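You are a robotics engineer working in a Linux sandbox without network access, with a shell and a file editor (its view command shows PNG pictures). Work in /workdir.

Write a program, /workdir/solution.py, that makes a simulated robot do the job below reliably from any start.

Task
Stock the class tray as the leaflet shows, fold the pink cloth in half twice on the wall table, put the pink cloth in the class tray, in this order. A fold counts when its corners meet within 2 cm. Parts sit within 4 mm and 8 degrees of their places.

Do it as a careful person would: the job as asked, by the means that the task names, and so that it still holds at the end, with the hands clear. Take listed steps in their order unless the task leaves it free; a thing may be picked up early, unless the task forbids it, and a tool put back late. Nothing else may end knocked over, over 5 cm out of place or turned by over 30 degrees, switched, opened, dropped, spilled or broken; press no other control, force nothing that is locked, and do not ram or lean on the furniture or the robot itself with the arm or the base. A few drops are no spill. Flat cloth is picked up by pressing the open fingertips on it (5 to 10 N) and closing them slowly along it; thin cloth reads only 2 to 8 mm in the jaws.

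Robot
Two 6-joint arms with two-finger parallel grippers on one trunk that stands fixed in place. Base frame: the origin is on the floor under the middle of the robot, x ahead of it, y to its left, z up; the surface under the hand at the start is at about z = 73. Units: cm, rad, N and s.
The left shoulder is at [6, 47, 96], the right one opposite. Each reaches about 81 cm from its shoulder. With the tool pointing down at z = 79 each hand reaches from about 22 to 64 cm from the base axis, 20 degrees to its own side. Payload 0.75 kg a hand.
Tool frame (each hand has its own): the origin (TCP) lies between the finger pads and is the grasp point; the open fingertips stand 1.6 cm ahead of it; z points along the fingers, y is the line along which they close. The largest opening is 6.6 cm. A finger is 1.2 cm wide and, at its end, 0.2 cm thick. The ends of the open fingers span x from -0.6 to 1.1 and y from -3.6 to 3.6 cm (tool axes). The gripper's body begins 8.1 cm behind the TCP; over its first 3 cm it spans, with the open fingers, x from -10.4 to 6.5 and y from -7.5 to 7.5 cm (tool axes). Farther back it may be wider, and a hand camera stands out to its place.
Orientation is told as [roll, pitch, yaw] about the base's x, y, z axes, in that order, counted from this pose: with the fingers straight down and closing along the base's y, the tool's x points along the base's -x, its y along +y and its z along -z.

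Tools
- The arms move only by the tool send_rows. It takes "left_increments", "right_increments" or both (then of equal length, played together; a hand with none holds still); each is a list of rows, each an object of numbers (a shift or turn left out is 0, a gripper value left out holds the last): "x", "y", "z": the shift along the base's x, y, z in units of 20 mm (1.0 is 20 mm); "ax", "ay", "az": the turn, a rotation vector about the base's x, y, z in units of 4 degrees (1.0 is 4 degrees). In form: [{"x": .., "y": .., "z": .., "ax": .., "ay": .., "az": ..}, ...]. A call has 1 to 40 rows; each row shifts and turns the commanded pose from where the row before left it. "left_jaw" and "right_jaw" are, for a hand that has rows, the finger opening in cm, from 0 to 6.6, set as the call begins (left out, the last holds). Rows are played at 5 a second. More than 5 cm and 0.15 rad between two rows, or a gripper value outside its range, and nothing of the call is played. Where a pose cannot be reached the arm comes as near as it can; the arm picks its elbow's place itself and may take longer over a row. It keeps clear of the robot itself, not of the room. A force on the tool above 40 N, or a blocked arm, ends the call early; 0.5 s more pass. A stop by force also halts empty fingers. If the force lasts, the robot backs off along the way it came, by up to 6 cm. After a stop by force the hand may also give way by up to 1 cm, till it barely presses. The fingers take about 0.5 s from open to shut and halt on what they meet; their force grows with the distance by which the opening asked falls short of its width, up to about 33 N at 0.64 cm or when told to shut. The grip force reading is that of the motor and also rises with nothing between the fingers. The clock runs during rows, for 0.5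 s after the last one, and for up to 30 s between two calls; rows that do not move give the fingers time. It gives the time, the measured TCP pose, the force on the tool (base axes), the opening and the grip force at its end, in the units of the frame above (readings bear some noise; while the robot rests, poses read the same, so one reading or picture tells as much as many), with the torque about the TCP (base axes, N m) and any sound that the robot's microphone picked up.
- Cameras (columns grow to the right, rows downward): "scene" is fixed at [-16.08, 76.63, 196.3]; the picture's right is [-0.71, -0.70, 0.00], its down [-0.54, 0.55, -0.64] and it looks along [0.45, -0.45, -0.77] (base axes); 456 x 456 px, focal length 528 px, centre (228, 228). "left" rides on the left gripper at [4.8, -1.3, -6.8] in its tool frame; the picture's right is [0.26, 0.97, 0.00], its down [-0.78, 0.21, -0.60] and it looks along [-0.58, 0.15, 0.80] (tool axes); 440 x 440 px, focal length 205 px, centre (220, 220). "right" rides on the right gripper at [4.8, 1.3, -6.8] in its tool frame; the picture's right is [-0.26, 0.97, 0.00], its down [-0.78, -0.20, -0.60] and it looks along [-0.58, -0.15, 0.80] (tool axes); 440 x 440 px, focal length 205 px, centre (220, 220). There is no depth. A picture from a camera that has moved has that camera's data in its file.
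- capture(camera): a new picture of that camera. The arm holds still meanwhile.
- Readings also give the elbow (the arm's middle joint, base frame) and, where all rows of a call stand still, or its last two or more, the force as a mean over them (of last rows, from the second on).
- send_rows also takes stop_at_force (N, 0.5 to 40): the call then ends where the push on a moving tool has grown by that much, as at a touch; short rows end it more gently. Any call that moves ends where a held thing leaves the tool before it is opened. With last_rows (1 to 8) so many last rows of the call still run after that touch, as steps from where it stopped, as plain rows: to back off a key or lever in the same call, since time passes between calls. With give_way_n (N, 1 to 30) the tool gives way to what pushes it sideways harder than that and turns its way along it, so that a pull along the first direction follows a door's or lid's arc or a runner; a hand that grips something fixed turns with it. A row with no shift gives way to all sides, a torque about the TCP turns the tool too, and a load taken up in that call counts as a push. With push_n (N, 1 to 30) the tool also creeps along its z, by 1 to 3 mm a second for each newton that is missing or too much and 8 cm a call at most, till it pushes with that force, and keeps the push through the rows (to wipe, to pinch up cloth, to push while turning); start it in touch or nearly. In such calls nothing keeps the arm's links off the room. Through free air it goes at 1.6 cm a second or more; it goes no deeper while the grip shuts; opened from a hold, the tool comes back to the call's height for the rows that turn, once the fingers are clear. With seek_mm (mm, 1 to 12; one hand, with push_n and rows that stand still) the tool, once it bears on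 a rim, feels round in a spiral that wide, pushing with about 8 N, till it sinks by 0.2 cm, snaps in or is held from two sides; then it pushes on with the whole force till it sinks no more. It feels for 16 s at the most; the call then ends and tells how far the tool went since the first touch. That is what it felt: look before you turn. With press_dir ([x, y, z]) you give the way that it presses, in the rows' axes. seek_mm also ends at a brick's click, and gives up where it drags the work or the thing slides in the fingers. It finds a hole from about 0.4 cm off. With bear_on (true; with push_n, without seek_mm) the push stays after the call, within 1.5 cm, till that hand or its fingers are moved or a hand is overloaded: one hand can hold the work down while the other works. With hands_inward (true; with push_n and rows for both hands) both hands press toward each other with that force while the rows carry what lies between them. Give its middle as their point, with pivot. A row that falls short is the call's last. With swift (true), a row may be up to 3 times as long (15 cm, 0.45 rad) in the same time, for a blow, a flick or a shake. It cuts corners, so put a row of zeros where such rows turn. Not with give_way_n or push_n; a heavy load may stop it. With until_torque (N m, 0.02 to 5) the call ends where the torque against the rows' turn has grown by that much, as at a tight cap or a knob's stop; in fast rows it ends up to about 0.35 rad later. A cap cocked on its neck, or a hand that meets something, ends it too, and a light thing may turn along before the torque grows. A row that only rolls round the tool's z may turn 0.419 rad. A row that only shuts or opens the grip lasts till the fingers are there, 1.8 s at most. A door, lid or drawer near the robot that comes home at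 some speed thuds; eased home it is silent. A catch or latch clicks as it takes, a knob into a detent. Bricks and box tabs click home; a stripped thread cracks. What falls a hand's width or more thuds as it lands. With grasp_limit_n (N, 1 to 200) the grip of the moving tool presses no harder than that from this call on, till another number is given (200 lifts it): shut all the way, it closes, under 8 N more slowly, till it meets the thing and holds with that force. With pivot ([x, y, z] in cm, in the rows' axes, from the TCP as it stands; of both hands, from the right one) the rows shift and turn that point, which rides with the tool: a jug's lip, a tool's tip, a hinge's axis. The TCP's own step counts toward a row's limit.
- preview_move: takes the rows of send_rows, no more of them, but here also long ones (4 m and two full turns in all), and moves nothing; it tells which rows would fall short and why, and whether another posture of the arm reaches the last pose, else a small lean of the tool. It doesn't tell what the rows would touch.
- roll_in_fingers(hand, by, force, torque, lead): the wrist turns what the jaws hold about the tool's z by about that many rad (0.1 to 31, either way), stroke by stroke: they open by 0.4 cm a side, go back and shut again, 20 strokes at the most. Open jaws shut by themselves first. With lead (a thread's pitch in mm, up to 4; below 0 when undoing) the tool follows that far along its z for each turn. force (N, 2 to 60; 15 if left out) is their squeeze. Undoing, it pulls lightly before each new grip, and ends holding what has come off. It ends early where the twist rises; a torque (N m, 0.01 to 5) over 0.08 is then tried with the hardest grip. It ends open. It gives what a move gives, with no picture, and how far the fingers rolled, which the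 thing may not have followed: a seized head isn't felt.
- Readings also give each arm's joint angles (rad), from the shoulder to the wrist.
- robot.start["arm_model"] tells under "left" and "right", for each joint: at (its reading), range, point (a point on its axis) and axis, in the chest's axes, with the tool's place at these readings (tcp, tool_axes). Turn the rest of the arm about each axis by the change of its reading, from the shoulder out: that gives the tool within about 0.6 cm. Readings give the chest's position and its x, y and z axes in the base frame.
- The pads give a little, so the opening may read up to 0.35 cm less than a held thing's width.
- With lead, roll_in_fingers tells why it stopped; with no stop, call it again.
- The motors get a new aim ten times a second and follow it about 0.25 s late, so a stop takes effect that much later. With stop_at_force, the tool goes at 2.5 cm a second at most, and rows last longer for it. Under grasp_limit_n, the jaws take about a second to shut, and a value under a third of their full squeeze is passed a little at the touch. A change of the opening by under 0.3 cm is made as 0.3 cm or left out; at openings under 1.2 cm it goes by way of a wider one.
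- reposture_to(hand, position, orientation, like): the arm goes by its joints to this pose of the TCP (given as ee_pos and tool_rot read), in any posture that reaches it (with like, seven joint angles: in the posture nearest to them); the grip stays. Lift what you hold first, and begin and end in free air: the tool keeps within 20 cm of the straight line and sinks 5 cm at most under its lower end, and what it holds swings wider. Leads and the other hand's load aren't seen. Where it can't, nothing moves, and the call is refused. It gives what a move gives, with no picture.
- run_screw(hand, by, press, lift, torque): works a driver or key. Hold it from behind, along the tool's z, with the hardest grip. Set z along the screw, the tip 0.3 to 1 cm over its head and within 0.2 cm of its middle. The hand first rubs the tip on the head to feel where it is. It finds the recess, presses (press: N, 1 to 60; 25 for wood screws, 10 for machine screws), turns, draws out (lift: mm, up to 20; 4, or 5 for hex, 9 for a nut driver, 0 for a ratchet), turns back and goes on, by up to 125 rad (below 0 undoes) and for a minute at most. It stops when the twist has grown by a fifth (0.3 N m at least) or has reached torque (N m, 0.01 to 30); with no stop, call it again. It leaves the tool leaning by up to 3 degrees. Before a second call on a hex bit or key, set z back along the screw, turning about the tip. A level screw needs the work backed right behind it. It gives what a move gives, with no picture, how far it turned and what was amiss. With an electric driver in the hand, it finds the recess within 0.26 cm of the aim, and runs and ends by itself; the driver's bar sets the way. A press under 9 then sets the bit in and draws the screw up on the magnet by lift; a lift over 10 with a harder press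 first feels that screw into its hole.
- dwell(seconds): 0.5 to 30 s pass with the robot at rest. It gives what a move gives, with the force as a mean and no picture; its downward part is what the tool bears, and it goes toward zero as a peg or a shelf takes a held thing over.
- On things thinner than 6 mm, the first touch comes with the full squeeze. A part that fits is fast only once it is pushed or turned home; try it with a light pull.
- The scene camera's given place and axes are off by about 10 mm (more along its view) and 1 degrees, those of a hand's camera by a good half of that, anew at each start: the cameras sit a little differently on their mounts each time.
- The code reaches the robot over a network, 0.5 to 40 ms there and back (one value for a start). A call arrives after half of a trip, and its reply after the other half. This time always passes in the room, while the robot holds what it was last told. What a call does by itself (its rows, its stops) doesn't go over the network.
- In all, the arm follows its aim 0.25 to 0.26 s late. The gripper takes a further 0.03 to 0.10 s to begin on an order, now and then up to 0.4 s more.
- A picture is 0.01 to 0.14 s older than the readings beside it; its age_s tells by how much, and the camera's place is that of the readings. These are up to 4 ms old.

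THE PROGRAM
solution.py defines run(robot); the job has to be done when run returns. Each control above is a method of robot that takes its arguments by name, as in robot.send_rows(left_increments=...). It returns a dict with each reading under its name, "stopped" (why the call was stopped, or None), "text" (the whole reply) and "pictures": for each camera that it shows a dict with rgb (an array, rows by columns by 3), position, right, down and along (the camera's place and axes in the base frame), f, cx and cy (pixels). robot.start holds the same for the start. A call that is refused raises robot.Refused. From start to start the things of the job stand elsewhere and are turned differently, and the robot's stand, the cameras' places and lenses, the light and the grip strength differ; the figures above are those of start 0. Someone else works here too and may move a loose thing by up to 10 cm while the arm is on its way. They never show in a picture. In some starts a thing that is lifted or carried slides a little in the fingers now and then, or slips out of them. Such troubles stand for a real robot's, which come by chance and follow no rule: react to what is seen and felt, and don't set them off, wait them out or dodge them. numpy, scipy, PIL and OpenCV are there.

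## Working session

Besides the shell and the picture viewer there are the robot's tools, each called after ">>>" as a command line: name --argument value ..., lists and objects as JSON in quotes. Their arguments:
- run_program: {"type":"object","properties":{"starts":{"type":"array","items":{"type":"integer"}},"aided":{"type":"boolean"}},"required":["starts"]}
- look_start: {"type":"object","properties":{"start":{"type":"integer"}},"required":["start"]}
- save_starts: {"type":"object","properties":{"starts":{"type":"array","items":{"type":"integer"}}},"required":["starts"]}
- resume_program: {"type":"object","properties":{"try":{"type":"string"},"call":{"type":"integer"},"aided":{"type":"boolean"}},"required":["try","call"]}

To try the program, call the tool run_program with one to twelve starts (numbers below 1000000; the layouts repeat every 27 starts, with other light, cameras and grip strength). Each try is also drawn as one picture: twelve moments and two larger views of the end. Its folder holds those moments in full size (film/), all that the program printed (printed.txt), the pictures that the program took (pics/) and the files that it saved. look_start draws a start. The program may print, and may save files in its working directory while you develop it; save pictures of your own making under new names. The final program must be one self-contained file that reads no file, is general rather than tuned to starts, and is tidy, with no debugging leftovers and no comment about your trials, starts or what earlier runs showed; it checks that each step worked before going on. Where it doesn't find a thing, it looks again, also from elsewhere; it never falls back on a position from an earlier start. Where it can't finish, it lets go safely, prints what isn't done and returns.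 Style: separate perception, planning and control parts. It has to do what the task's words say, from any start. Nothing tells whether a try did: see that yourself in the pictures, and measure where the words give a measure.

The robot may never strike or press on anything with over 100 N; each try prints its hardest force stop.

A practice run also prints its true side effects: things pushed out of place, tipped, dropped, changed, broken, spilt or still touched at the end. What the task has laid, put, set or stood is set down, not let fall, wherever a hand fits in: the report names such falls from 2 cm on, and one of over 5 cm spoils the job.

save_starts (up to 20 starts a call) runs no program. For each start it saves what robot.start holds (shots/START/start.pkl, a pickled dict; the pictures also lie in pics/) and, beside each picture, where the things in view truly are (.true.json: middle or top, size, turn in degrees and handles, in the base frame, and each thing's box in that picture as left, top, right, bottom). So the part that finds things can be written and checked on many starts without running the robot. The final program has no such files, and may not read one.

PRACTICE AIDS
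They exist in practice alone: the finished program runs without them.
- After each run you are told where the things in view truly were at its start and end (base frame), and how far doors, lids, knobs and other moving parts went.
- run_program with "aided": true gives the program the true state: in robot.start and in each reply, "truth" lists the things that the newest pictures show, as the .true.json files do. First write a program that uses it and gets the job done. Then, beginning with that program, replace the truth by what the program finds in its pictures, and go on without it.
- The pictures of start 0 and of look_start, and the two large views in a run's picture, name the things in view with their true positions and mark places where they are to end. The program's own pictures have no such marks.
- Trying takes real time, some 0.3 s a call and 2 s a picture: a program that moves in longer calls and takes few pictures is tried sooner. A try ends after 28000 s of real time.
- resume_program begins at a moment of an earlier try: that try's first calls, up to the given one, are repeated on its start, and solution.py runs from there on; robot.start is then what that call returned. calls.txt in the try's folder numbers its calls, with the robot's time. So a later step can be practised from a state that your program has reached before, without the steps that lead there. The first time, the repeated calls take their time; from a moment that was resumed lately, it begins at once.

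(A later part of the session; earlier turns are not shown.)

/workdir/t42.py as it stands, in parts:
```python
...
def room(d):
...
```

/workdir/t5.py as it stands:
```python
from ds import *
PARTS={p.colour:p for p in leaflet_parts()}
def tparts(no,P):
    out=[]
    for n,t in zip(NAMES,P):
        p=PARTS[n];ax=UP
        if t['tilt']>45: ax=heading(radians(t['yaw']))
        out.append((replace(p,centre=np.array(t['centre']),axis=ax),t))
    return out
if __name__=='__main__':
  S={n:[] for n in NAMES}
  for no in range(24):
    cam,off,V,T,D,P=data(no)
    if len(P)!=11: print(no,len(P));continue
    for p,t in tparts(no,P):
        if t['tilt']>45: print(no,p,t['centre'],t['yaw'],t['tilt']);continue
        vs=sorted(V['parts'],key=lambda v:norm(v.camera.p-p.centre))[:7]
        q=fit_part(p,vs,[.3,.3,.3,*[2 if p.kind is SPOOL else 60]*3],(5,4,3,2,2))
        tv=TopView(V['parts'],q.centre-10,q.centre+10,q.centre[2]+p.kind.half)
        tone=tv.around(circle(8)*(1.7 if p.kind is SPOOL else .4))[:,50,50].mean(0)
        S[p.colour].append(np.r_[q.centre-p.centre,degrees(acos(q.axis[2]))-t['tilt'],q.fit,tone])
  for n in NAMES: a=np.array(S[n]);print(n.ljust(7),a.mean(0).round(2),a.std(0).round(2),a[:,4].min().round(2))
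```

```bash
cd /workdir && sed -n '/def find_packet/,$p' src_bak_081/r_fold.py; cat t47.py; cat t49.py; cat t50.py; cat exp/t5.py
```

```text
    def find_packet(self, near):
        """The corners of the twice folded cloth, which should lie near this point."""
        views = []
        for pose in looks_round(self.right.kinematics, self.room, near):
            self.station.travel(self.right, pose, jaw=6.6)
            views.append(self.right.look())
            corners = find_cloth(views)
            dbgcloth('packet', corners)  #D
            if len(views) > 1 and not np.isnan(corners).any():
                return corners
        raise Trouble("the folded cloth is nowhere to be seen")

    def fold(self):
        """Gives the corners of the packet."""
        corners = self.find_packet(self.second_fold(self.first_fold()))
        say('packet size', cloth_size(corners) - self.size[::-1] / 2)  #D
        if abs(cloth_size(corners) - self.size[::-1] / 2).max() > 2.5:
            raise Trouble("the second fold did not come out even")
        return corners

    def work_upper_finger(self, point, azimuth, tilt, openings):
        """Open or shut the right hand while its lower finger stays where it is."""
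        for opening in openings:
            self.right.move(scooping_pose(self.right.kinematics, point, azimuth, tilt, opening), step=1.0, jaw=opening)

    def scoop(self, corners):
        """Slip a finger under the packet's spine and grip it; gives the place and the azimuth of the grip."""
        arm = self.right
        spine, azimuth = plan_scoop(arm.kinematics, corners)
        before, under = (scooping_pose(arm.kinematics, spine + u * heading(azimuth), azimuth, SCOOP_TILT, 6.6) for u in (-1.5, SCOOP_DEPTH))
        say('  clear', degrees(azimuth), clearance(before, 6.6, self.room.fixtures()), arm.kinematics.inverse(before))  #D
        self.station.travel(arm, before, jaw=6.6)
        arm.move(before.shifted(2.5 * UP), step=2.0)
        arm.move(before, step=1.0)
        say('  low', arm.pose.p - before.p, arm.force)  #D
        arm.move(under, step=0.6)
        say('  under', arm.pose.p - under.p, arm.force); shot('under', arm, spine)  #D
        grip = spine + SPINE_BITE * heading(azimuth)
        for opening, rise in ((6.6, 0.7), (4.5, 1.1), (2.5, 1.45), (1.2, 1.7), (0.0, 1.7)):
            self.work_upper_finger(grip + rise * UP, azimuth, SCOOP_TILT, [opening])
        self.shut(arm)
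        shot('spine', arm, spine)  #D
        return grip, azimuth

    def stow(self, corners):
        arm, tray = self.right, self.room.tray
        for _ in range(3):
            grip, azimuth = self.scoop(corners)
            if self.holds_cloth(arm):
                break
            self.withdraw(arm, 3.0, 0.5 * UP - 3.5 * heading(azimuth))
            corners = self.find_packet(corners.mean(0))
        else:
            raise Trouble("the folded cloth could not be picked up")
        for path in plan_stowing(arm.kinematics, tray, grip, azimuth, cloth_size(corners)[0] - SPINE_BITE):
            if not arm.move(*path, step=1.2) or not self.holds_cloth(arm):
                raise Trouble("the cloth slipped out of the fingers")
            shot('stow', arm, tray.pose([tray.COMPARTMENT, 0, 0]))  #D
        azimuth = bearing(path[-1].R[:, 2])
        self.work_upper_finger(path[-1](TIP), azimuth, 46, (1.5, 3.0))
        arm.move(arm.pose.shifted(2.5 * UP - 3.5 * heading(azimuth)), step=1.0)
        corners = self.find_packet(tray.pose([tray.COMPARTMENT, 0, 0]))
        say('stowed', tray.pose.local(corners)[:, :2].ravel(), tcloth())  #D
        if not tray.contains(corners):
            raise Trouble("the cloth does not lie wholly in the tray's big compartment")


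import sys,glob,re,numpy as np
np.set_printoptions(precision=1,suppress=True,linewidth=190,sign=' ',floatmode='fixed')
def C(l): return np.array([list(map(float,x.split()[-3:] if i<3 else x.split()[:3])) for i,x in enumerate(l.split('|'))])
sp=lambda c:np.linalg.norm(c[:,None]-c,axis=2).max().round(1)
for f in sorted(sum([glob.glob(f'runs/{r}_start*/out.txt') for r in sys.argv[1:]],[])):
    L=open(f).read().split('\n');g=lambda k:[l for l in L if re.match(r'P \d+ '+k,l) and '|' in l]
    o=[f[5:8]+'_'+f.split('start')[1].split('/')[0].ljust(4),sum('P tent' in l for l in L)]
    if g('f1'):
        l=g('f1')[0];tz=float(l.split('tip')[1].strip(' []').split()[2]);z=-C(l)[:,2]+np.array([tz,-tz,-tz,tz]);o+=['hang',z[[0,3,1,2]]]
    if g('under'):
        a=C(g('under')[0]);o+=['strip',np.array([a[0,1]-a[3,1],a[1,1]-a[2,1]])]
    if g('done'):
        a=C(g('done')[-1])[:,:2];a-=a[3];o+=['x',a[:3,0],'y',a[:3,1],sp(a)]
    s=[l for l in L if l.startswith('stowed') and '|' in l]
    if s:
        b=C(s[-1])[:,1::-1];b-=b[3];o+=['tray',b[:3,0],b[:3,1],sp(b),g('spine')[-1].split('tip')[0].split()[-1]]
    e=[l for l in L if 'Trouble:' in l or 'Error' in l]
    print(*o,*(x[-40:] for x in e))
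from t22 import *
K=Kinematics('right')
def room_of(k):
    T=layout(k);tr=[t for t in T if 'class tray' in t['name'] and 'centre' in t][0]
    r=Room(np.array([27.25,-50,73]),np.array([74.75 if k in(3,6,7,8,11,12,13,19,21,22,25) else 79.75,50,73]),None,None)
    r.tray=Tray(Pose([*tr['centre'][:2],73.3],rot_z(radians(tr['yaw']+90))));r.stocked=leaflet_parts();return r
if __name__=='__main__':
  c=np.array([[36,4,73.1],[53,4,73.1],[53,17.5,73.1],[36,17.5,73.1]])
  for k in range(27):
    r=room_of(k);g=PacketGrip(K,c,62);a,b=g.carry(r.tray)
    end=g.over_tray(r.tray,-5.8,1.1,46,3.0)
    Q=np.array([K.inverse(p) for p in a+b])
    print(k,round(degrees(bearing(r.tray.pose.R[:,0]))),np.array([clearance(p,0,r.obstacles()) for p in b[-4:]]+[clearance(end,3,r.obstacles()),clearance(end.shifted(-5*end.R[:,2]),3,r.obstacles())]),'q4min',Q[:,4].min().round(2),'spare',np.minimum(Q-K.LOW,K.HIGH-Q).min(0),'step',abs(np.diff(Q,axis=0)).max(0),round(end.R[2,2],2))
  print(Q)
from t49 import *
c=np.array([[36,4,73.1],[53,4,73.1],[53,17.5,73.1],[36,17.5,73.1]])
for k in (0,6,8,11,12,13,21,22,23,24,25):
  for yaw in (-0.12,0.05):
    r=room_of(k);g=PacketGrip(K,(c-c.mean(0))@rot_z(yaw).T+c.mean(0),61);a,b=g.carry(r.tray)
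    end=g.over_tray(r.tray,-5.8,1.1,46,3.0);P=[g.scooping(0,1.7,0)]+a+b
    Q=np.array([K.inverse(p.toward(n,s)) for p,n in zip(P,P[1:]) for s in np.linspace(0,1,8)])
    print(k,np.array([clearance(p,0,r.obstacles()) for p in b[-3:]]+[clearance(end,3,r.obstacles())]),'q4min',Q[:24,4].min().round(2),Q[24:,4].min().round(2),'spare',np.minimum(Q-K.LOW,K.HIGH-Q).min(0),'step',abs(np.diff(Q,axis=0)).max(0)[3].round(1),round(end.R[2,2],2))
def variant():
    f='/workdir/variant.txt';L=open(f).read().split();open(f,'w').write(' '.join(L[1:]));return L[0]
def hangtest(F,grip,azimuth):
    arm=F.right
    arm.move(*[scooping_pose(arm.kinematics, grip + a * heading(azimuth) + z * UP, azimuth, t) for a,z,t in ((1,4,45),(3,10,35),(5,20,15))],step=1.2)
    shot('hang',arm,arm.pose(TIP));say('len',norm(own()-arm.pose(TIP),axis=1))
    F.station.go(F.left,look_pose(F.left,36,34,84,-35,40,0),jaw=6.6);shot('side',F.left,arm.pose(TIP))
def go(robot):
    st,F,c=restore(robot,'078');L,R=st.arms;v=variant();say('variant',v);arm=R;K=R.kinematics
    spine,azimuth=plan_scoop(K,c)
    if v[0] in 'ts':
        tilt,depth=map(float,v[1:].split(','))
        if v[0]=='s': azimuth=radians(35)
        P=lambda u,z,o:scooping_pose(K,spine+u*heading(azimuth)+z*UP,azimuth,tilt,o)
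        say('clear',clearance(P(-1.5,0,6.6),6.6,st.room.fixtures()),P(-1.5,0,6.6).R[2,2],K.inverse(P(-1.5,0,6.6)))
        st.travel(arm,P(-1.5,0,6.6),jaw=6.6);arm.move(P(-1.5,2.5,6.6),step=2.0);arm.move(P(-1.5,0,6.6),step=1.0)
        say('low',arm.pose.p-P(-1.5,0,6.6).p,arm.force);shot('low',arm,spine)
        for u in (depth/2,depth):
            arm.move(P(u,0,6.6),step=0.6);shot('under',arm,spine,P(u,0,6.6))
        grip=spine+(depth+0.9)*heading(azimuth)
        for opening, rise in ((6.6, 0.7), (4.5, 1.1), (2.5, 1.45), (1.2, 1.7), (0.0, 1.7)):
            F.work_upper_finger(grip + rise * UP, azimuth, tilt, [opening])
        F.shut(arm);shot('spine',arm,spine)
    if v[0]=='b':
        bite=float(v[1:]);spine=(c[0]+c[3])/2;along=unit(c[3]-c[0]);ahead=np.cross(along,UP);azimuth=bearing(ahead)
        def P(o,z=0.1): return tip_pose(K,spine+(bite-o/2)*ahead+z*UP,rot(along*radians(-2))@tool_axes(bearing(along)),along)
        o=bite+1.5;say('pose',P(o).R[:,2],K.inverse(P(o)))
        st.travel(arm,P(o),jaw=o);arm.move(P(o,3),step=2.0);arm.move(P(o,1.2),step=1.0);arm.move(P(o),step=0.5);shot('low',arm,spine,P(o))
        for o in np.r_[np.arange(o-1,0.9,-1),0]:
            arm.move(P(o),step=1.0,jaw=o);shot('close',arm,spine,P(o))
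        F.shut(arm);shot('spine',arm,spine)
        arm.move(P(0,4).shifted(ahead),P(0,10).shifted(3*ahead),P(0,20).shifted(5*ahead-5*along),step=1.2)
        shot('hang',arm,arm.pose(TIP));say('len',norm(own()-arm.pose(TIP),axis=1))
        F.station.go(F.left,look_pose(F.left,36,34,84,-35,40,0),jaw=6.6);shot('side',F.left,arm.pose(TIP));return
    hangtest(F,grip,azimuth)
```

```bash
cd /workdir && python t47.py 078 083
```

```text
078_277  1 hang [ 12.6  12.7  12.8  12.7] strip [-0.2  0.3] x [ 0.9  0.1  0.8] y [-0.2  0.6 -0.2] 1.1 tray [ 0.4  0.4 -0.2] [ 0.1 -0.2 -0.1] 0.6 0.27
078_280  1 hang [ 12.7  12.8  12.5  12.4] strip [ 0.1  0.3] x [ 0.4  0.6  1.2] y [ 0.0  1.2  0.2] 1.3 tray [ 0.8  0.7  0.2] [-0.5 -0.5 -0.2] 0.9 0.43
078_283  1 hang [ 12.9  13.1  12.8  12.6] strip [ 1.3  1.4] x [-0.2 -0.2 -0.5] y [ 1.3  2.1  0.6] 2.1 tray [ 1.5  1.5  0.9] [-0.8 -0.6 -1.5] 1.7 0.18
078_286  1 hang [ 12.5  12.7  12.6  12.5] strip [-0.5  0.9] x [ 0.8 -0.2  0.5] y [-0.4  0.4 -0.6] 1.3 tray [ 0.4  0.3 -0.5] [-0.4 -0.2  0.0] 1.0 0.23
078_290  1 hang [ 12.2  12.3  12.7  12.5] strip [-0.4  0.3] x [ 0.3  0.0 -0.1] y [-0.3  0.1 -0.2] 0.5 tray [ 0.3 -0.3 -1.1] [-0.3  0.5  0.8] 1.8 0.26
078_291  1 hang [ 12.4  12.5  12.6  12.4] strip [ 0.0  0.1] x [ 0.7  0.4  1.7] y [ 0.1  0.3  0.0] 1.7 tray [ 0.3  2.5  2.0] [ 0.1  0.1  0.0] 2.5 0.23
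078_293  1 hang [ 12.4  12.4  13.0  12.8] strip [-0.4  0.8] x [ 0.6  0.3  0.8] y [-0.2  0.6  0.0] 0.9 tray [ 0.4  0.0 -0.3] [-0.1  0.5  0.1] 0.7 0.40
078_295  1 hang [ 13.0  13.0  12.5  12.2] strip [ 0.3  1.6] x [ 0.1  0.5  1.1] y [ 0.2  1.0 -0.2] 1.3 tray [ 1.6  1.5  1.6] [-3.5 -3.2 -3.4] 3.8 0.15 lie wholly in the tray's big compartment
078_304  3 hang [ 12.7  12.7  12.8  12.5] strip [-0.2  0.1] x [ 0.9  0.3  0.9] y [-0.1  0.6 -0.1] 0.9 tray [ 0.5  0.1 -0.2] [-0.1  0.4 -2.1] 2.5 0.34
078_306  1 hang [ 12.3  12.5  12.4  12.3] strip [-0.4  1.2] x [ 0.5  0.9  1.3] y [-0.3  0.1 -0.3] 1.3 tray [ 0.8  0.9  0.4] [-1.1 -1.3 -1.3] 1.6 0.42
083_326  1 hang [ 12.3  12.6  12.5  11.7] strip [-0.4  0.3] x [ 0.2  0.9  0.6] y [-0.3 -0.3 -0.7] 0.9 tray [ 0.4  0.4  0.1] [-0.4 -0.2 -0.4] 0.6 0.23
083_329  1 hang [ 12.1  12.2  12.4  11.9] strip [ 0.7  0.2] x [ 0.1 -0.7 -0.6] y [ 0.7  0.9  0.3] 1.1  the folded cloth could not be picked up
083_331  1 hang [ 12.6  12.6  12.4  12.4] strip [ 0.1  1.0] x [ 0.8  0.3  1.6] y [ 0.2  0.9 -0.1] 1.6 tray [ 0.5  2.1  1.7] [ 0.1  1.3  1.4] 2.5 0.33
083_333  1 hang [ 12.4  12.5  12.4  12.2] strip [-0.4  1.6] x [ 0.7  0.5  0.9] y [-0.5  0.5 -0.4] 1.0 tray [ 0.3  0.3 -0.1] [ 0.0  0.1  0.0] 0.4 0.25
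083_334  1 hang [ 12.2  12.4  12.5  11.6] strip [-0.2  1.5] x [ 0.4  0.8  1.1] y [-0.3  0.3 -1.4] 1.8 tray [ 0.6  2.3  2.0] [-0.5  0.0 -0.3] 2.3 0.35
083_337  1 hang [ 12.3  12.6  12.5  12.4] strip [-0.1  1.0] x [ 0.1 -0.7 -0.9] y [-0.1  0.6 -0.3] 1.1 tray [ 0.2 -0.4 -0.8] [-0.4  0.4  0.5] 1.3 0.40
083_340  1 hang [ 12.1  12.1  12.5  12.5] strip [ 0.2  0.1] x [ 0.8 -0.7 -0.3] y [ 0.4 -0.3 -0.6] 1.7 tray [ 0.5 -0.5 -0.9] [ 0.3 -0.4 -0.1] 1.5 0.24
083_343  1 hang [ 12.4  12.5  12.4  11.7] strip [ 0.1  0.2] x [ 0.4 -0.6 -0.6] y [ 0.2  0.6 -0.1] 1.1  the folded cloth could not be picked up
083_344  1 hang [ 12.6  12.7  12.8  12.4] ror: cannot convert float NaN to integer
083_345  1 hang [ 12.3  12.4  12.7  12.0] strip [-0.3  0.3] x [ 0.9 -0.6  0.2] y [-0.4  0.7 -0.3] 1.9 tray [ 0.7  0.0 -0.4] [-0.3  0.0 -0.1] 1.1 0.38
083_347  1 hang [ 12.5  12.6  12.7  12.5] strip [-0.2  0.5] x [ 0.3 -0.8 -0.1] y [-0.1 -0.9 -2.0] 2.0  the folded cloth could not be picked up
083_349  1 hang [ 12.2  12.6  12.5  11.4] strip [ 0.8  0.6] x [ 0.5 -0.5 -2.3] y [ 0.2  1.0 -1.9] 3.5  the folded cloth could not be picked up
```

```bash
cd /workdir && cat src/c_cloth.py && cat md.py && grep -n "class Tray" -A75 src/e_room.py
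```

```text
# ======================================================================================
# Perception: the cloth, and the arms' joint offsets from its edges
# ======================================================================================

CLOTH_Z = TABLE_Z + 0.12


def cloth_mask(view, least=1500):
    red, blue = chroma(view.rgb)
    pink = (red > 0.28) & (red < 1.15) & (blue > 0.02) & (blue < red * 0.85) & (view.rgb[..., 0] > 55)
    mask = cv2.morphologyEx(pink.astype(np.uint8), cv2.MORPH_OPEN, np.ones((3, 3)))
    _, labels, stats, _ = cv2.connectedComponentsWithStats(mask)
    return (mask & (stats[:, cv2.CC_STAT_AREA] >= least)[labels]).astype(np.uint8)


def cloth_outline(view):
    """Pixels on the cloth's outline, with the outward normals."""
    pixels, normals = [np.zeros((0, 2))], [np.zeros((0, 2))]
    for contour in cv2.findContours(cloth_mask(view), cv2.RETR_EXTERNAL, cv2.CHAIN_APPROX_NONE)[0]:
        line = contour[:, 0].astype(float)
        along = unit(np.roll(line, -5, 0) - np.roll(line, 5, 0))
        pixels.append(line[::4])
        normals.append((along[:, ::-1] * [-1, 1])[::4])
    pixels, normals = np.vstack(pixels), np.vstack(normals)
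    seen = view.sees(pixels) & view.sees(pixels + 4 * normals)
    pixels, normals = pixels[seen], normals[seen]
    if not len(pixels):
        return pixels, normals
    profiles = view.profiles(pixels, normals, 3)
    offsets, strength = peaks(rises(profiles[..., 1] - profiles[..., 0]))
    inside, outside = profiles[:, 0], profiles[:, -1]
    clean = (strength > 5) & (outside.mean(1) > 0.4 * inside.mean(1)) & (chroma(outside)[0] < 0.62 * chroma(inside)[0])
    return (pixels + normals * offsets[:, None])[clean], normals[clean]


def table_gains(views):
    """Colour gains that make the table top round the cloth neutral."""
    colours = []
    for view in views:
        pixels, normals = cloth_outline(view)
        colours.append(view.sample(pixels + 5 * normals))
    colours = np.vstack(colours)
    return 1 / np.median(colours / colours.mean(1, keepdims=True), 0)


def find_offsets(camera, views):
    """The joint offsets that make the open cloth's four edges agree in all views, and its corners."""
    outlines = [cloth_outline(view) for view in views]
    points = [view.on_level(pixels, CLOTH_Z) for view, (pixels, _) in zip(views, outlines)]
    tangents = [unit(view.on_level(pixels + normals[:, ::-1] * [-1, 1], CLOTH_Z) - p)
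                for view, (pixels, normals), p in zip(views, outlines, points)]
    facing = np.concatenate([np.arctan2(t[:, 0], -t[:, 1]) for t in tangents])
    if len(facing) < 200:
        raise Trouble("the cloth is not in sight")
    yaw = np.angle(np.exp(4j * facing).sum()) / 4
    sides = np.round((facing - yaw) / (pi / 2)).astype(int) % 4
    usable = np.cos(4 * (facing - yaw)) > 0.3
    if min(np.bincount(sides[usable], minlength=4)) < 10:
        raise Trouble("an edge of the cloth is not in sight")
    points = np.vstack(points)
    middle = np.median(points, 0)
    ranges = np.concatenate([norm(v.on_level(o[0], CLOTH_Z) - v.camera.p, axis=1) for v, o in zip(views, outlines)])
    angles = yaw + np.arange(4) * pi / 2
    spans = [np.median((points[usable & (sides == k)] - middle) @ heading(angles[k])) for k in range(4)]

    def misses(x):
        for view in views:
            camera.place(view, x[:6])
        flat = np.vstack([view.on_level(pixels, CLOTH_Z) for view, (pixels, _) in zip(views, outlines)]) - middle
        across = flat[:, 0] * np.cos(x[6:10])[sides] + flat[:, 1] * np.sin(x[6:10])[sides] - x[10:][sides]
        return (across * views[0].f / ranges)[usable]

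    x = np.r_[np.zeros(6), angles, spans]
    stiffness = np.r_[200, 60, 60, 60, 60, 20, np.full(4, 1.0), np.full(4, 0.01)]
    start = x.copy()
    for scale in (12, 6, 3, 1.5, 0.8, 0.8):
        now = misses(x)
        slopes = np.stack([(misses(x + 1e-4 * e) - now) / 1e-4 for e in np.eye(14)], 1)
        x += robust_step(slopes, -now, np.ones(len(now)), scale, stiffness, start - x)
    lines = np.c_[np.cos(x[6:10]), np.sin(x[6:10])]
    corners = [np.r_[np.linalg.solve(lines[[k - 1, k]], x[10:][[k - 1, k]]), 0] + middle for k in range(4)]
    return x[:6], np.array(corners)


def waist_offsets(shoulders, corners):
    """The turn of each arm about its waist that makes both see the cloth in the same place, and how far they still differ."""
    left, right = corners
    right = min((np.roll(right, k, 0) for k in range(4)), key=lambda c: norm(c - left))
    swing = np.transpose([way * np.cross(UP, c - shoulder)[:, :2].ravel() for way, shoulder, c in zip((1, -1), shoulders, (left, right))])
    apart = (right - left)[:, :2].ravel()
    turns = robust_step(swing, apart, np.ones(8), 0.2, [1.0, 1.0], np.zeros(2))
    return turns, abs(apart - swing @ turns).max()


def find_all_offsets(cameras, shots, widths):
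    """Each arm's joint offsets and true views, from its shots of the cloth: (picture, read tool pose, joint angles)."""
    offsets, views, corners = [], [], []
    for camera, own, width in zip(cameras, shots, widths):
        pictures, tools, angles = zip(*own)
        camera.find_mount(pictures, tools, width)
        camera.gains = np.ones(3)
        camera.gains = table_gains([camera.view(picture, q, 0, width) for picture, q in zip(pictures, angles)])
        views.append([camera.view(picture, q, 0, width) for picture, q in zip(pictures, angles)])
        for found, result in zip((offsets, corners), find_offsets(camera, views[-1])):
            found.append(result)
    turns, disagreement = waist_offsets([camera.kinematics.shoulder for camera in cameras], corners)
    if not disagreement < 1.2:
        raise Trouble("the two hands' cameras do not agree on where the cloth is")
    for camera, own, turn, own_views in zip(cameras, offsets, turns, views):
        own[0] = turn * camera.kinematics.sign
        for view in own_views:
            camera.place(view, own)
    return offsets, views


def edge_points(views):
    """Points on the cloth's outline on the table, with their outward directions."""
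    points, facing = [], []
    for view in views:
        pixels, normals = cloth_outline(view)
        flat = view.on_level(pixels, CLOTH_Z)
        along = unit(view.on_level(pixels + normals[:, ::-1] * [-1, 1], CLOTH_Z) - flat)
        points.append(flat)
        facing.append(np.cross(UP, along))
    return np.vstack(points), np.vstack(facing)


def find_cloth(views, beyond=0.0):
    """The corners, anticlockwise from the near right one, from the outline beyond this x; not a number where an edge is not seen."""
    points, facing = edge_points(views)
    points, facing = points[points[:, 0] > beyond], facing[points[:, 0] > beyond]
    lines = np.full((4, 3), np.nan)
    yaw = np.angle(np.exp(4j * np.arctan2(facing[:, 1], facing[:, 0])).sum()) / 4
    for k in range(4):
        normal = heading(yaw + pi + k * pi / 2)
        along, side = np.cross(UP, normal), points[facing @ normal > 0.87]
        if len(side) >= 6:
            middle = np.median(side, 0)
            shift, slope = robust_step(np.c_[np.ones(len(side)), (side - middle) @ along], (side - middle) @ normal,
                                       np.ones(len(side)), 0.15, [0.01, 3.0], np.zeros(2))
            normal = normal - slope * along
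            lines[k] = normal[0], normal[1], -normal @ middle - shift
    meetings = np.cross(lines, np.roll(lines, -1, 0))
    return np.c_[meetings[:, :2] / meetings[:, 2:], np.full(4, CLOTH_Z)]


def open_corner(view, near):
    """The far left corner of cloth that lies flat near a point; not a number if there is none."""
    rows, columns = np.nonzero(cloth_mask(view) & view.free)
    points = view.on_level(np.c_[columns, rows], CLOTH_Z)
    points = points[norm(points - near, axis=1) < 5]
    corner = points[np.argmax(points @ [1, 1, 0])] if len(points) else np.full(3, np.nan)
    return corner if norm(corner - near) < 4 and view.sees(view.project(corner + 0.3 * circle(4))).all() else np.full(3, np.nan)


def cloth_size(corners):
    """Its depth and its width."""
    sides = norm(np.roll(corners, -1, 0) - corners, axis=1)
    return (sides[:2] + sides[2:]) / 2


import sys,glob,cv2,numpy as np
from mont import mont
# md.py run cols size n1 n2 ...  (crop: c0 c1 c2 c3 through env)
import os
run,cols,size=sys.argv[1],int(sys.argv[2]),int(sys.argv[3]);ims=[];L=[]
crop=list(map(int,os.environ.get('CROP','0 880 0 880').split()))
for n in sys.argv[4:]:
    r=run
    if ':' in n: r,n=n.split(':')
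    im=cv2.imread(f'runs/{r}/d{int(n):04d}.jpg')[crop[0]:crop[1],crop[2]:crop[3]];ims.append(cv2.resize(im,None,fx=size/im.shape[1],fy=size/im.shape[1],interpolation=cv2.INTER_AREA));L.append(n)
mont(ims,cols,'v/m.png',1,L)
76:class Tray:
77-    """The class tray; its axes are: toward the rack, left, up."""
78-
79-    LENGTH, WIDTH, FLOOR, RIM = 17.5, 11.45, 0.5, 2.05
80-    DIVIDER, COMPARTMENT = (5.48, 6.11, 2.22), -5.75
81-    PEGS, PEG_RADIUS, PEG_TOP = np.array([(13.54, 7.8, 0.0), (13.54, -7.8, 0.0)]), 0.41, 6.47
82-    CUPS = ([(np.array([14.03, v, 0]), 1.33, 1.72, 1.83) for v in (2.19, -2.19)]
83-            + [(np.array([8.26, v, 0]), 0.82, 1.21, 2.76) for v in (6.9, 2.3, -2.3, -6.9)])
84-    BRIGHT, BLUE, WOOD, ANY = range(4)
85-
86-    def __init__(self, pose, fit=0.0):
87-        self.pose, self.fit = pose, fit
88-
89-    def solids(self):
90-        u, v, pose = self.LENGTH, self.WIDTH, self.pose
91-        return ([Box(pose, (-u, -v, -2), (u, v, self.FLOOR)),
92-                 Box(pose, (self.DIVIDER[0], -v, 0), (self.DIVIDER[1], v, self.DIVIDER[2]))]
93-                + [Box(pose, (-u, side - 0.25, 0), (u, side + 0.25, self.RIM)) for side in (0.25 - v, v - 0.25)]
94-                + [Box(pose, (end - 0.25, -v, 0), (end + 0.25, v, self.RIM)) for end in (0.25 - u, u - 0.25)]
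95-                + [Cylinder(pose(peg), pose.R[:, 2], self.PEG_RADIUS, 0, self.PEG_TOP) for peg in self.PEGS]
96-                + [Cylinder(pose(cup), pose.R[:, 2], outer, 0, top, inner) for cup, inner, outer, top in self.CUPS])
97-
98-    def contains(self, points):
99-        """Whether all the points lie over the big compartment."""
100-        u, v, _ = self.pose.local(points).T
101-        return u.min() > -self.LENGTH and u.max() < self.DIVIDER[1] and abs(v).max() < self.WIDTH
102-
103-    def edges(self, eye, stock):
104-        """Visible edge points of tray and stock in the tray's frame: tangents, and which measure rises toward which side."""
105-        edges = []
106-
107-        def add(points, tangents, toward, facing, measure):
108-            shown = (unit(eye - points) * facing).sum(1) > 0.1
109-            edges.append([np.broadcast_to(c, points.shape)[shown] for c in (points, tangents, toward)]
110-                         + [np.full(shown.sum(), measure)])
111-
112-        def wall(normal, distance, half, top, outer):
113-            along = np.cross(UP, normal)
114-            line = distance * normal + np.arange(0.4 - half, half, 0.8)[:, None] * along
115-            add(line + top * UP, along, -normal, normal, self.BRIGHT)
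116-            if outer:
117-                add(line + top * UP, along, -normal, -normal, self.BLUE)
118-                add(line, along, UP, normal, self.BLUE)
119-            else:
120-                add(line + self.FLOOR * UP, along, normal, normal, self.BRIGHT)
121-
122-        for normal, distance, half in zip(circle(4), (self.LENGTH, self.WIDTH) * 2, (self.WIDTH, self.LENGTH) * 2):
123-            wall(normal, distance, half, self.RIM, True)
124-            wall(-normal, 0.5 - distance, half - 0.5, self.RIM, False)
125-        wall(heading(pi), -self.DIVIDER[0], self.WIDTH - 0.5, self.DIVIDER[2], False)
126-        wall(heading(0), self.DIVIDER[1], self.WIDTH - 0.5, self.DIVIDER[2], False)
127-        spokes = circle(24)
128-        for cup, inner, outer, top in self.CUPS:
129-            for radius, facing in ((outer, spokes), (inner, -spokes)):
130-                add(cup + radius * spokes + top * UP, np.cross(UP, spokes), -facing, facing, self.BRIGHT)
131-                if top < 2:
132-                    add(cup + radius * spokes + self.FLOOR * UP, np.cross(UP, spokes), facing, facing, self.BRIGHT)
133-        for peg in self.PEGS:
134-            toward = unit((eye - peg) * [1, 1, 0])
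135-            for side in (np.cross(UP, toward), np.cross(toward, UP)):
136-                add(peg + self.PEG_RADIUS * side + np.linspace(1, 6.0, 16)[:, None] * UP, UP, -side, toward, self.WOOD)
137-        solids = Tray(Pose([0, 0, 0])).solids()
138-        for part in stock:
139-            part = replace(part, centre=part.place + part.kind.half * UP, axis=UP)
140-            points, tangents, outward, swelling = part_outline(part, eye)
141-            firm = ~swelling.any(1)
142-            add(points[firm], tangents[firm], outward[firm], unit(eye - points[firm]), self.ANY)
143-            solids += part.solids()
144-        points, tangents, toward, measures = (np.concatenate(column) for column in zip(*edges))
145-        sight = points[:, None] + unit(eye - points)[:, None] * (0.25 * 1.12 ** np.arange(36))[:, None]
146-        clear = np.min([solid.distance(sight) for solid in solids], (0, 2)) > -0.02
147-        return points[clear], tangents[clear], toward[clear], measures[clear]
148-
149-
150-def fit_tray(tray, stock, view, reaches):
151-    """The tray moved onto its edges in one view; it may tilt, which takes up the camera's own error."""
```

```bash
cd /workdir && grep -v "tilt \[" runs/083_start331/out.txt | sed -n '/P tent/,/DONE fold/p' | cut -c1-230
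```

```text
P tent [0.16, 0.2] [-0.86  0.02]
  led [(array([ 0.06, -0.15, -0.04]), 0.16), (array([-0.07,  0.11,  0.02]), 0.2)]
P 133 f1 0.1 17.3 -12.6 | -0.3 -16.2 -12.4 | 0.2 -16.2 -12.4 | 0.4 16.6 -12.6 spread 33.5 0.16 tip [ 0.32 15.41 -0.03]
  led [(array([-0.1 ,  0.02,  0.06]), 0.16), (array([ 0.2 , -0.22, -0.17]), 0.2)]
P 135 f1 17.1 1.6 -11.4 | -16.6 1.3 -11.9 | -16.5 -0.6 -12.4 | 16.2 0.9 -11.6 spread 33.7 0.16 tip [15.39  0.12  0.11]
  led [(array([-0.21, -0.15, -0.03]), 0.16), (array([-0.15, -0.18, -1.06]), 0.2)]
P 137 f1 17.6 10.6 -0.8 | -16.0 12.2 -0.7 | -16.2 12.0 -1.1 | 16.8 10.5 -0.8 spread 33.8 0.16 tip [15.51  0.02  0.52]
  145 strip [25.09  2.51 59.52 -0.27 59.67 14.49 25.67 15.69] T 59.2 14.7 73.1 | 25.6 15.9 73.1 | 25.5 15.6 72.7 | 58.3 14.6 73.1 spread 33.7
  missing 0.87
  150 strip [23.97  2.38 58.46 -0.59 58.72 14.11 25.24 15.62] T 58.2 14.4 73.1 | 24.8 15.7 72.3 | 25.1 15.4 71.3 | 57.4 14.3 73.1 spread 33.4
  missing 0.44
  155 strip [23.92  2.45 58.44 -0.6  58.66 14.11 25.19 15.64] T 58.2 14.4 73.1 | 24.7 15.7 72.3 | 25.0 15.4 71.3 | 57.3 14.3 73.1 spread 33.5
  missing 0.39
  160 strip [23.88  2.46 58.45 -0.65 58.64 14.11 25.16 15.65] T 58.2 14.4 73.1 | 24.7 15.7 72.3 | 25.0 15.4 71.3 | 57.3 14.3 73.1 spread 33.5
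  scoop 0
P 165 under 31.0 -0.6 0.1 | -1.8 -0.6 3.8 | -0.7 -1.6 0.9 | 30.1 -0.7 0.1 spread 33.0 6.01 tip [-0.2  -4.46  2.52] miss [-0.04  0.15 -0.18]
P 170 shut 30.9 -0.6 0.1 | -2.1 -0.0 3.3 | -2.2 -0.0 2.7 | 30.1 -0.7 0.1 spread 33.2 0.20 tip [-0.51 -2.68  0.89]
  led [(array([ 0.  , -0.19,  0.04]), 0.2), (array([0.46, 0.27, 0.07]), 0.2)]
  led [(array([-0.06, -0.21,  0.05]), 0.2), (array([ 0.31, -0.08,  0.01]), 0.2)]
  173 free end [53.47 15.64 52.99  2.13 53.63 15.72] T 53.0 16.2 73.1 | 44.7 14.8 84.6 | 44.7 13.9 85.0 | 52.2 16.1 73.1 spread 14.7
  led [(array([-0.14, -0.19, -0.02]), 0.2), (array([ 0.08, -0.02, -0.05]), 0.2)]
  175 corner [53.32 15.88 -0.01  0.42] T 52.9 16.3 73.1 | 50.7 15.9 76.3 | 51.4 15.5 76.6 | 52.1 16.2 73.1 spread 3.9
P 177 closed -0.6 0.8 -0.0 | -2.7 0.5 3.3 | -2.0 0.1 3.6 | -1.4 0.7 -0.0 spread 3.9 0.20 tip [-2.9  -2.96  1.24]
P 186 done -0.9 1.3 -0.0 | -1.4 2.0 0.4 | -0.1 1.0 0.6 | -1.7 1.1 -0.0 spread 1.7 1.50 tip [-2.63  1.39 10.93]
  189 packet [38.01  2.46 53.19  3.13 53.91 16.47 37.3  17.33] T 52.6 16.9 73.1 | 52.1 17.6 73.5 | 53.4 16.6 73.7 | 51.8 16.7 73.1 spread 1.7
  191 packet [38.07  2.5  53.27  3.1  53.88 16.81 37.36 17.25] T 52.6 16.9 73.1 | 52.1 17.6 73.5 | 53.4 16.6 73.7 | 51.8 16.7 73.1 spread 1.7
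packet size [-0.59  0.27]
DONE fold 191
```

```bash
cd /workdir && for s in 349 347; do grep -v "tilt \[" runs/083_start$s/out.txt | sed -n '/P tent/,/DONE fold/p' | grep -v led | cut -c1-230; done; sed -n 1,40p src/e_room.py
```

```text
P tent [0.19, 0.17] [1.02 0.18]
P 137 f1 0.2 16.6 -12.2 | -0.5 -16.8 -12.5 | 0.8 -17.0 -11.4 | 1.3 16.0 -12.6 spread 33.6 0.19 tip [ 0.34 15.74  0.02]
  LOST AIM right [ 0.71  1.33 -4.48 -0.55  2.25  0.44] [ 1.28  0.97  0.72 -0.    0.74  1.29]
P 139 f1 16.9 -1.3 -12.2 | -16.5 0.0 -12.4 | -16.4 -1.0 -12.1 | 16.9 -1.6 -12.2 spread 33.4 0.19 tip [15.53  0.44 -0.12]
P 141 f1 17.5 11.5 -1.4 | -16.3 12.3 -1.5 | -16.2 10.8 -1.9 | 17.2 10.7 -1.4 spread 33.8 0.19 tip [15.75 -0.26  0.09]
  149 strip [23.97  1.18 58.    1.2  58.05 15.56 24.79 16.21] T 58.3 15.2 73.1 | 24.9 16.0 72.0 | 25.1 14.3 71.7 | 58.2 14.4 73.1 spread 33.4
  missing 0.39
  154 strip [23.09  0.91 57.26  1.01 57.26 15.32 24.59 16.08] T 57.6 15.0 73.1 | 24.7 15.8 71.1 | 25.0 14.2 70.9 | 57.5 14.2 73.1 spread 33.0
  missing 0.19
  scoop 0
P 159 under 30.7 -0.5 0.1 | -1.5 -1.6 1.7 | 0.0 -2.2 -0.6 | 30.6 -1.3 0.1 spread 32.3 5.98 tip [ 0.1  -4.43  2.76] miss [0.25 0.18 0.07]
P 164 shut 30.7 -0.5 0.1 | -2.2 -0.5 3.4 | 0.4 -1.9 -0.1 | 30.6 -1.3 0.1 spread 33.1 0.19 tip [-0.38 -2.62  1.08]
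  167 free end [53.59 17.16 52.45  3.53 53.78 17.14] T 54.2 17.0 73.1 | 46.4 14.5 84.8 | 44.2 13.1 80.9 | 54.0 16.1 73.1 spread 14.3
  169 corner [53.58 16.18 -0.07 -1.1 ] T 54.2 17.0 73.1 | 52.4 17.2 76.2 | 49.8 13.6 74.7 | 54.0 16.1 73.1 spread 5.8
P 171 closed 0.8 -0.6 -0.0 | -1.2 -0.9 3.2 | -3.8 -4.4 1.7 | 0.6 -1.4 -0.0 spread 6.2 0.19 tip [-2.85 -3.62  1.51]
P 180 done 1.2 -1.2 -0.0 | 0.2 -0.4 -0.0 | -1.6 -3.3 2.5 | 0.7 -1.4 -0.0 spread 4.3 1.49 tip [-2.61  0.41 11.33]
  183 packet [35.81  5.53 52.39  2.91 54.47 16.5  37.81 19.1 ] T 54.8 16.0 73.1 | 53.8 16.8 73.1 | 52.0 13.9 75.6 | 54.3 15.8 73.1 spread 4.3
  185 packet [35.86  5.49 52.37  2.88 54.43 16.47 37.81 19.08] T 54.8 16.0 73.1 | 53.8 16.8 73.1 | 52.0 13.9 75.6 | 54.3 15.8 73.1 spread 4.3
packet size [ 0.4  -0.14]
DONE fold 185
P tent [0.17, 0.23] [0.   0.32]
P 134 f1 -0.2 16.9 -12.4 | 0.0 -16.6 -12.8 | 0.6 -16.3 -12.6 | 0.2 16.7 -12.5 spread 33.5 0.17 tip [-0.05 15.63  0.07]
P 136 f1 16.9 0.0 -11.8 | -16.7 1.7 -11.5 | -16.5 -0.4 -11.9 | 16.6 -0.2 -12.3 spread 33.6 0.17 tip [15.43  0.18 -0.41]
P 138 f1 17.9 9.5 -1.2 | -15.6 12.3 -1.2 | -15.7 11.7 -1.3 | 17.6 9.7 -1.2 spread 33.7 0.17 tip [15.46  0.1   0.3 ]
  146 strip [29.76  2.54 63.4  -0.28 64.66 13.53 30.82 15.92] T 64.6 13.3 73.1 | 31.0 15.9 73.1 | 31.0 15.4 72.9 | 64.3 13.5 73.1 spread 33.7
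  missing 1.22
  151 strip [27.97  1.91 61.69 -0.86 62.78 12.93 29.84 15.62] T 62.7 12.9 73.1 | 29.8 15.6 71.4 | 30.0 15.1 71.1 | 62.4 13.1 73.1 spread 33.1
  missing 0.24
  scoop 0
P 156 under 30.7 -2.1 0.1 | -1.4 -1.3 1.1 | -0.8 -1.8 0.7 | 30.4 -1.9 0.1 spread 32.1 5.97 tip [-0.21 -4.65  2.37] miss [-0.04 -0.04 -0.31]
P 161 shut 30.7 -2.1 0.1 | -2.2 -0.9 2.5 | -1.5 -2.3 1.4 | 30.4 -1.9 0.1 spread 33.0 0.20 tip [-0.62 -3.05  1.12]
  164 free end [52.93 16.36 52.43  2.83 53.19 16.48] T 53.2 16.6 73.1 | 45.0 13.0 84.1 | 45.1 11.9 82.5 | 52.9 16.8 73.1 spread 14.2
  166 corner [53.04 16.64  0.27  0.53] T 53.2 16.9 73.1 | 50.6 15.3 76.1 | 50.8 13.8 74.9 | 52.8 17.0 73.1 spread 4.3
P 168 closed 0.2 1.0 -0.0 | -1.9 -0.6 2.9 | -1.8 -2.1 1.8 | -0.1 1.2 -0.0 spread 4.1 0.23 tip [-2.63 -2.79  1.27]
P 177 done 0.1 1.2 -0.0 | -1.0 0.4 1.7 | -0.3 -0.7 1.1 | -0.2 1.3 -0.0 spread 2.3 1.51 tip [-2.52  1.61 10.48]
  180 packet [37.61  3.78 53.47  3.74 53.01 17.36 37.25 18.63] T 53.0 17.6 73.1 | 51.9 16.8 74.8 | 52.6 15.7 74.2 | 52.7 17.7 73.1 spread 2.3
  182 packet [37.71  3.76 53.31  3.72 53.12 18.49 37.37 18.27] T 53.0 17.6 73.1 | 51.9 16.8 74.8 | 52.6 15.7 74.2 | 52.7 17.7 73.1 spread 2.3
packet size [-0.74  0.75]
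DONE fold 182
# ======================================================================================
# Perception: table, board, leaflet and tray
# ======================================================================================

TABLE_DEPTH, TABLE_WIDTH = 47.5, 100.0
BOARD_TOP, LEAFLET_WIDTH = 0.6, 42.0


def find_table(views, cloth):
    """The near right and far left corners of the table top, from its front edge and its left edge."""
    top = TopView(views, (20, -20), (88, 76), TABLE_Z)
    xs, ys = top.points[:, 0, 0], top.points[0, :, 1]
    bare = (cv2.erode(top.count.astype(np.uint8), None) > 0) & (inset(top.points.reshape(-1, 3), cloth) < -0.3).reshape(top.count.shape)
    steps = [abs(np.gradient(top.tones, axis=axis)).sum(2) * bare for axis in (0, 1)]
    front = np.argmax(np.percentile(steps[0][:, ys < 42], 45, axis=1) * (xs < cloth[:, 0].min() + 1))
    depth = slice(front, front + round(TABLE_DEPTH / top.CELL))
    left = np.argmax(np.percentile(steps[1][depth], 15, axis=0) * (ys > cloth[:, 1].max() + 15))
    corner = top.points[front, left]
    return corner - [0, TABLE_WIDTH, 0], corner + [TABLE_DEPTH, 0, 0]


def find_rectangle(top, mask, size, yaws):
    """The pose of a rectangle that covers most of the mask, and the share of it that does."""
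    best = (0.0, None)
    half = int(hypot(*size) / 2 / top.CELL) + 1
    cells = np.stack(np.meshgrid(*[np.arange(-half, half + 1) * top.CELL] * 2, indexing="ij"), -1)
    for yaw in yaws:
        kernel = (abs(cells @ rot_z(yaw)[:2, :2]) < np.array(size) / 2).all(2).astype(np.float32)
        cover = cv2.filter2D(mask.astype(np.float32), -1, kernel / kernel.sum(), borderType=cv2.BORDER_CONSTANT)
        if cover.max() > best[0]:
            middle = top.points[cover > cover.max() - 0.002].mean(0)
            best = (cover.max(), Pose([middle[0], middle[1], TABLE_Z], rot_z(yaw)))
    return best[::-1]


class Board:
    """The wooden board with four rings at one end."""

    SIZE = (31.0, 19.0)
    RINGS = np.array([(11.6, v, 0.0) for v in (-6.9, -2.3, 2.3, 6.9)])
```

```bash
cd /workdir && cat > t51.py <<'EOF'
import sys,glob,re,numpy as np
np.set_printoptions(precision=1,suppress=True,linewidth=190,sign=' ',floatmode='fixed')
def C(l): return np.array([list(map(float,x.split()[-3:] if i<3 else x.split()[:3])) for i,x in enumerate(l.split('|'))])
for f in sorted(sum([glob.glob(f'runs/{r}_start*/out.txt') for r in sys.argv[1:]],[])):
    no=int(f.split('start')[1].split('/')[0]);xf=32.25 if no%27 in(0,1,2,4,5,9,10,14,15,16,17,18,20,23,24,26) else 27.25
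    L=open(f).read().split('\n');room=[l for l in L if l.startswith('room')][0];fe=float(room.split('[')[1].split()[0])
    S=[l for l in L if re.match(r' +\d+ strip',l)]
    cl=[l for l in L if l.startswith('  cloth')][-1];c0=np.array(cl.split('[')[1].split(']')[0].split(),float).reshape(4,2);W=(np.linalg.norm(c0[3]-c0[0])+np.linalg.norm(c0[2]-c0[1]))/2
    t0=C(cl);Wt=(np.linalg.norm(t0[0]-t0[1])+np.linalg.norm(t0[2]-t0[3]))/2
    o=[f[5:8],no,'xf',xf,'fe%+.2f'%(fe-xf),'W %.1f/%.1f'%(W,Wt)]
    for l in (S[0],S[-1]):
        e=np.array(l.split('[')[1].split(']')[0].split(),float).reshape(4,2);t=C(l)
        o+=['| yaw %.0f'%np.degrees(np.arctan2(*(t[0]-t[1])[1::-1])),'over',xf-t[[1,2],0],'mat',xf-t[[0,3],0]+Wt,'z%.1f'%(t[2,2]-73),'est %.1f %.1f'%(fe-e[3,0],fe-e[2,0]+W)]
    sh=[l for l in L if re.match(r'P \d+ shut',l)];d=[l for l in L if re.match(r'P \d+ done',l)]
    if sh and d:
        a=C(d[0]);tip=np.array(sh[0].split('tip')[1].strip(' []').split(),float);b=C(sh[0])
        o+=['flap %.1f'%(Wt-(b[[0,3],0].mean()-tip[0])),'H-A %.1f'%(a[[1,2],0].mean()-a[[0,3],0].mean())]
    print(*o)
EOF
python t51.py 078 083
```

```text
078 277 xf 27.25 fe+0.55 W 33.4/32.7 | yaw -1 over [ 0.6  1.1] mat [ 0.1  1.0] z0.0 est 1.4 0.7 | yaw -2 over [ 1.9  2.2] mat [ 1.4  2.2] z-0.8 est 2.3 2.0 flap 1.9 H-A 0.0
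078 280 xf 32.25 fe-0.05 W 33.5/33.1 | yaw -6 over [ 1.6  1.6] mat [ 1.3  1.7] z-0.3 est 1.9 1.7 | yaw -7 over [ 2.8  2.6] mat [ 2.8  3.2] z-1.5 est 3.1 3.1 flap 2.7 H-A 0.7
078 283 xf 27.25 fe-0.45 W 33.9/33.0 | yaw -1 over [ 1.9  1.6] mat [ 1.3  1.2] z-0.3 est 1.7 1.8 | yaw -1 over [ 2.9  2.4] mat [ 3.1  2.9] z-2.1 est 2.5 3.6 flap 2.4 H-A -0.2
078 286 xf 32.25 fe-0.25 W 33.6/32.9 | yaw -4 over [ 1.4  1.6] mat [ 0.9  1.6] z-0.3 est 1.5 1.0 | yaw -5 over [ 2.6  2.6] mat [ 2.4  3.1] z-1.7 est 2.4 2.4 flap 2.1 H-A -0.2
078 290 xf 32.25 fe-0.05 W 33.5/32.9 | yaw -6 over [ 0.4  0.1] mat [-0.1  0.1] z0.1 est 0.6 0.7 | yaw -7 over [ 2.2  1.9] mat [ 1.9  2.1] z-0.9 est 2.2 2.6 flap 1.6 H-A -0.2
078 291 xf 27.25 fe+0.35 W 33.3/32.8 | yaw -1 over [ 1.9  2.1] mat [ 1.1  1.9] z-0.6 est 2.0 1.5 | yaw -1 over [ 2.6  2.6] mat [ 2.0  2.7] z-1.6 est 2.3 2.3 flap 2.4 H-A 0.7
078 293 xf 32.25 fe+0.15 W 33.9/33.0 | yaw -5 over [ 0.2  0.6] mat [ 0.0  0.6] z0.1 est 0.7 1.0 | yaw -6 over [ 2.6  2.4] mat [ 2.2  2.8] z-1.5 est 2.5 3.2 flap 2.4 H-A 0.2
078 295 xf 27.25 fe-0.25 W 33.5/33.0 | yaw -5 over [ 1.8  1.4] mat [ 1.3  2.4] z-0.2 est 1.7 0.8 | yaw -5 over [ 2.8  2.4] mat [ 2.4  2.5] z-1.1 est 2.6 2.6 flap 1.9 H-A 0.8
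078 304 xf 27.25 fe-0.05 W 33.6/33.1 | yaw 1 over [ 1.6  2.1] mat [ 1.3  2.3] z-0.5 est 2.1 1.5 | yaw 0 over [ 2.2  2.4] mat [ 2.0  3.0] z-1.4 est 2.4 2.1 flap 2.0 H-A 0.1
078 306 xf 32.25 fe-0.65 W 33.5/33.0 | yaw -4 over [ 1.8  1.8] mat [ 1.2  1.7] z-0.5 est 1.4 1.6 | yaw -4 over [ 2.9  2.8] mat [ 2.7  3.2] z-1.8 est 2.2 3.0 flap 2.0 H-A 0.9
083 326 xf 32.25 fe-0.05 W 33.6/33.0 | yaw -7 over [ 0.8  0.4] mat [ 0.5  0.4] z0.1 est -0.1 0.8 | yaw -8 over [ 3.8  3.4] mat [ 4.0  4.0] z-2.1 est 3.0 4.3 flap 3.6 H-A 0.7
083 329 xf 32.25 fe-0.05 W 33.4/33.0 | yaw -1 over [ 2.6  2.4] mat [ 2.2  2.4] z-0.9 est 2.6 2.5 | yaw -1 over [ 2.6  2.4] mat [ 2.2  2.4] z-0.9 est 2.6 2.5 flap 1.8 H-A -0.7
083 331 xf 27.25 fe-0.05 W 33.5/32.9 | yaw -2 over [ 1.6  1.8] mat [ 1.0  1.9] z-0.3 est 1.5 1.0 | yaw -2 over [ 2.6  2.2] mat [ 2.0  2.9] z-1.7 est 2.0 2.0 flap 1.9 H-A 0.6
083 333 xf 32.25 fe-0.45 W 33.6/33.0 | yaw -5 over [ 1.4  1.4] mat [ 1.1  1.8] z-0.3 est 1.3 1.3 | yaw -6 over [ 3.1  2.9] mat [ 2.9  3.5] z-1.5 est 2.8 3.0 flap 2.5 H-A 0.3
083 334 xf 32.25 fe-0.05 W 33.4/33.0 | yaw -5 over [ 1.6  1.4] mat [ 1.3  1.7] z-0.2 est 1.6 1.6 | yaw -5 over [ 2.9  2.1] mat [ 2.6  3.0] z-1.9 est 2.7 2.8 flap 2.2 H-A 0.7
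083 337 xf 27.25 fe-0.25 W 33.7/33.1 | yaw -4 over [ 1.4  0.9] mat [ 0.9  0.9] z0.0 est 1.3 1.1 | yaw -4 over [ 2.9  1.9] mat [ 2.8  2.8] z-2.0 est 2.4 2.9 flap 2.0 H-A -0.8
083 340 xf 32.25 fe+0.35 W 33.3/32.9 | yaw -1 over [ 1.9  2.1] mat [ 1.3  2.1] z-0.4 est 2.3 2.0 | yaw -1 over [ 1.9  2.1] mat [ 1.3  2.1] z-0.4 est 2.3 2.0 flap 1.6 H-A -0.9
083 343 xf 27.25 fe+0.35 W 33.5/33.1 | yaw -3 over [ 1.9  1.4] mat [ 1.2  1.5] z-0.3 est 1.9 1.5 | yaw -3 over [ 2.4  2.1] mat [ 1.9  2.2] z-0.8 est 2.2 2.2 flap 2.2 H-A -0.8
083 344 xf 32.25 fe-0.25 W 33.5/32.9 | yaw -6 over [ 1.1  0.9] mat [ 0.5  0.8] z0.0 est nan 1.1 | yaw -6 over [ 1.1  0.9] mat [ 0.5  0.8] z0.0 est nan 1.1
083 345 xf 27.25 fe+0.55 W 33.5/32.9 | yaw -4 over [ 1.6  1.6] mat [ 0.8  1.7] z-0.3 est 1.8 1.3 | yaw -4 over [ 2.4  2.2] mat [ 1.8  2.7] z-1.2 est 2.2 2.2 flap 2.6 H-A -0.6
083 347 xf 32.25 fe-0.25 W 33.4/33.0 | yaw -4 over [ 1.2  1.2] mat [ 0.6  0.9] z-0.1 est 1.2 0.8 | yaw -5 over [ 2.4  2.2] mat [ 2.5  2.8] z-1.9 est 2.2 2.7 flap 1.8 H-A -0.6
083 349 xf 27.25 fe-0.45 W 33.4/32.9 | yaw -1 over [ 2.4  2.1] mat [ 1.8  1.9] z-1.3 est 2.0 2.2 | yaw -1 over [ 2.6  2.2] mat [ 2.5  2.6] z-2.1 est 2.2 2.9 flap 1.8 H-A -1.6
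```

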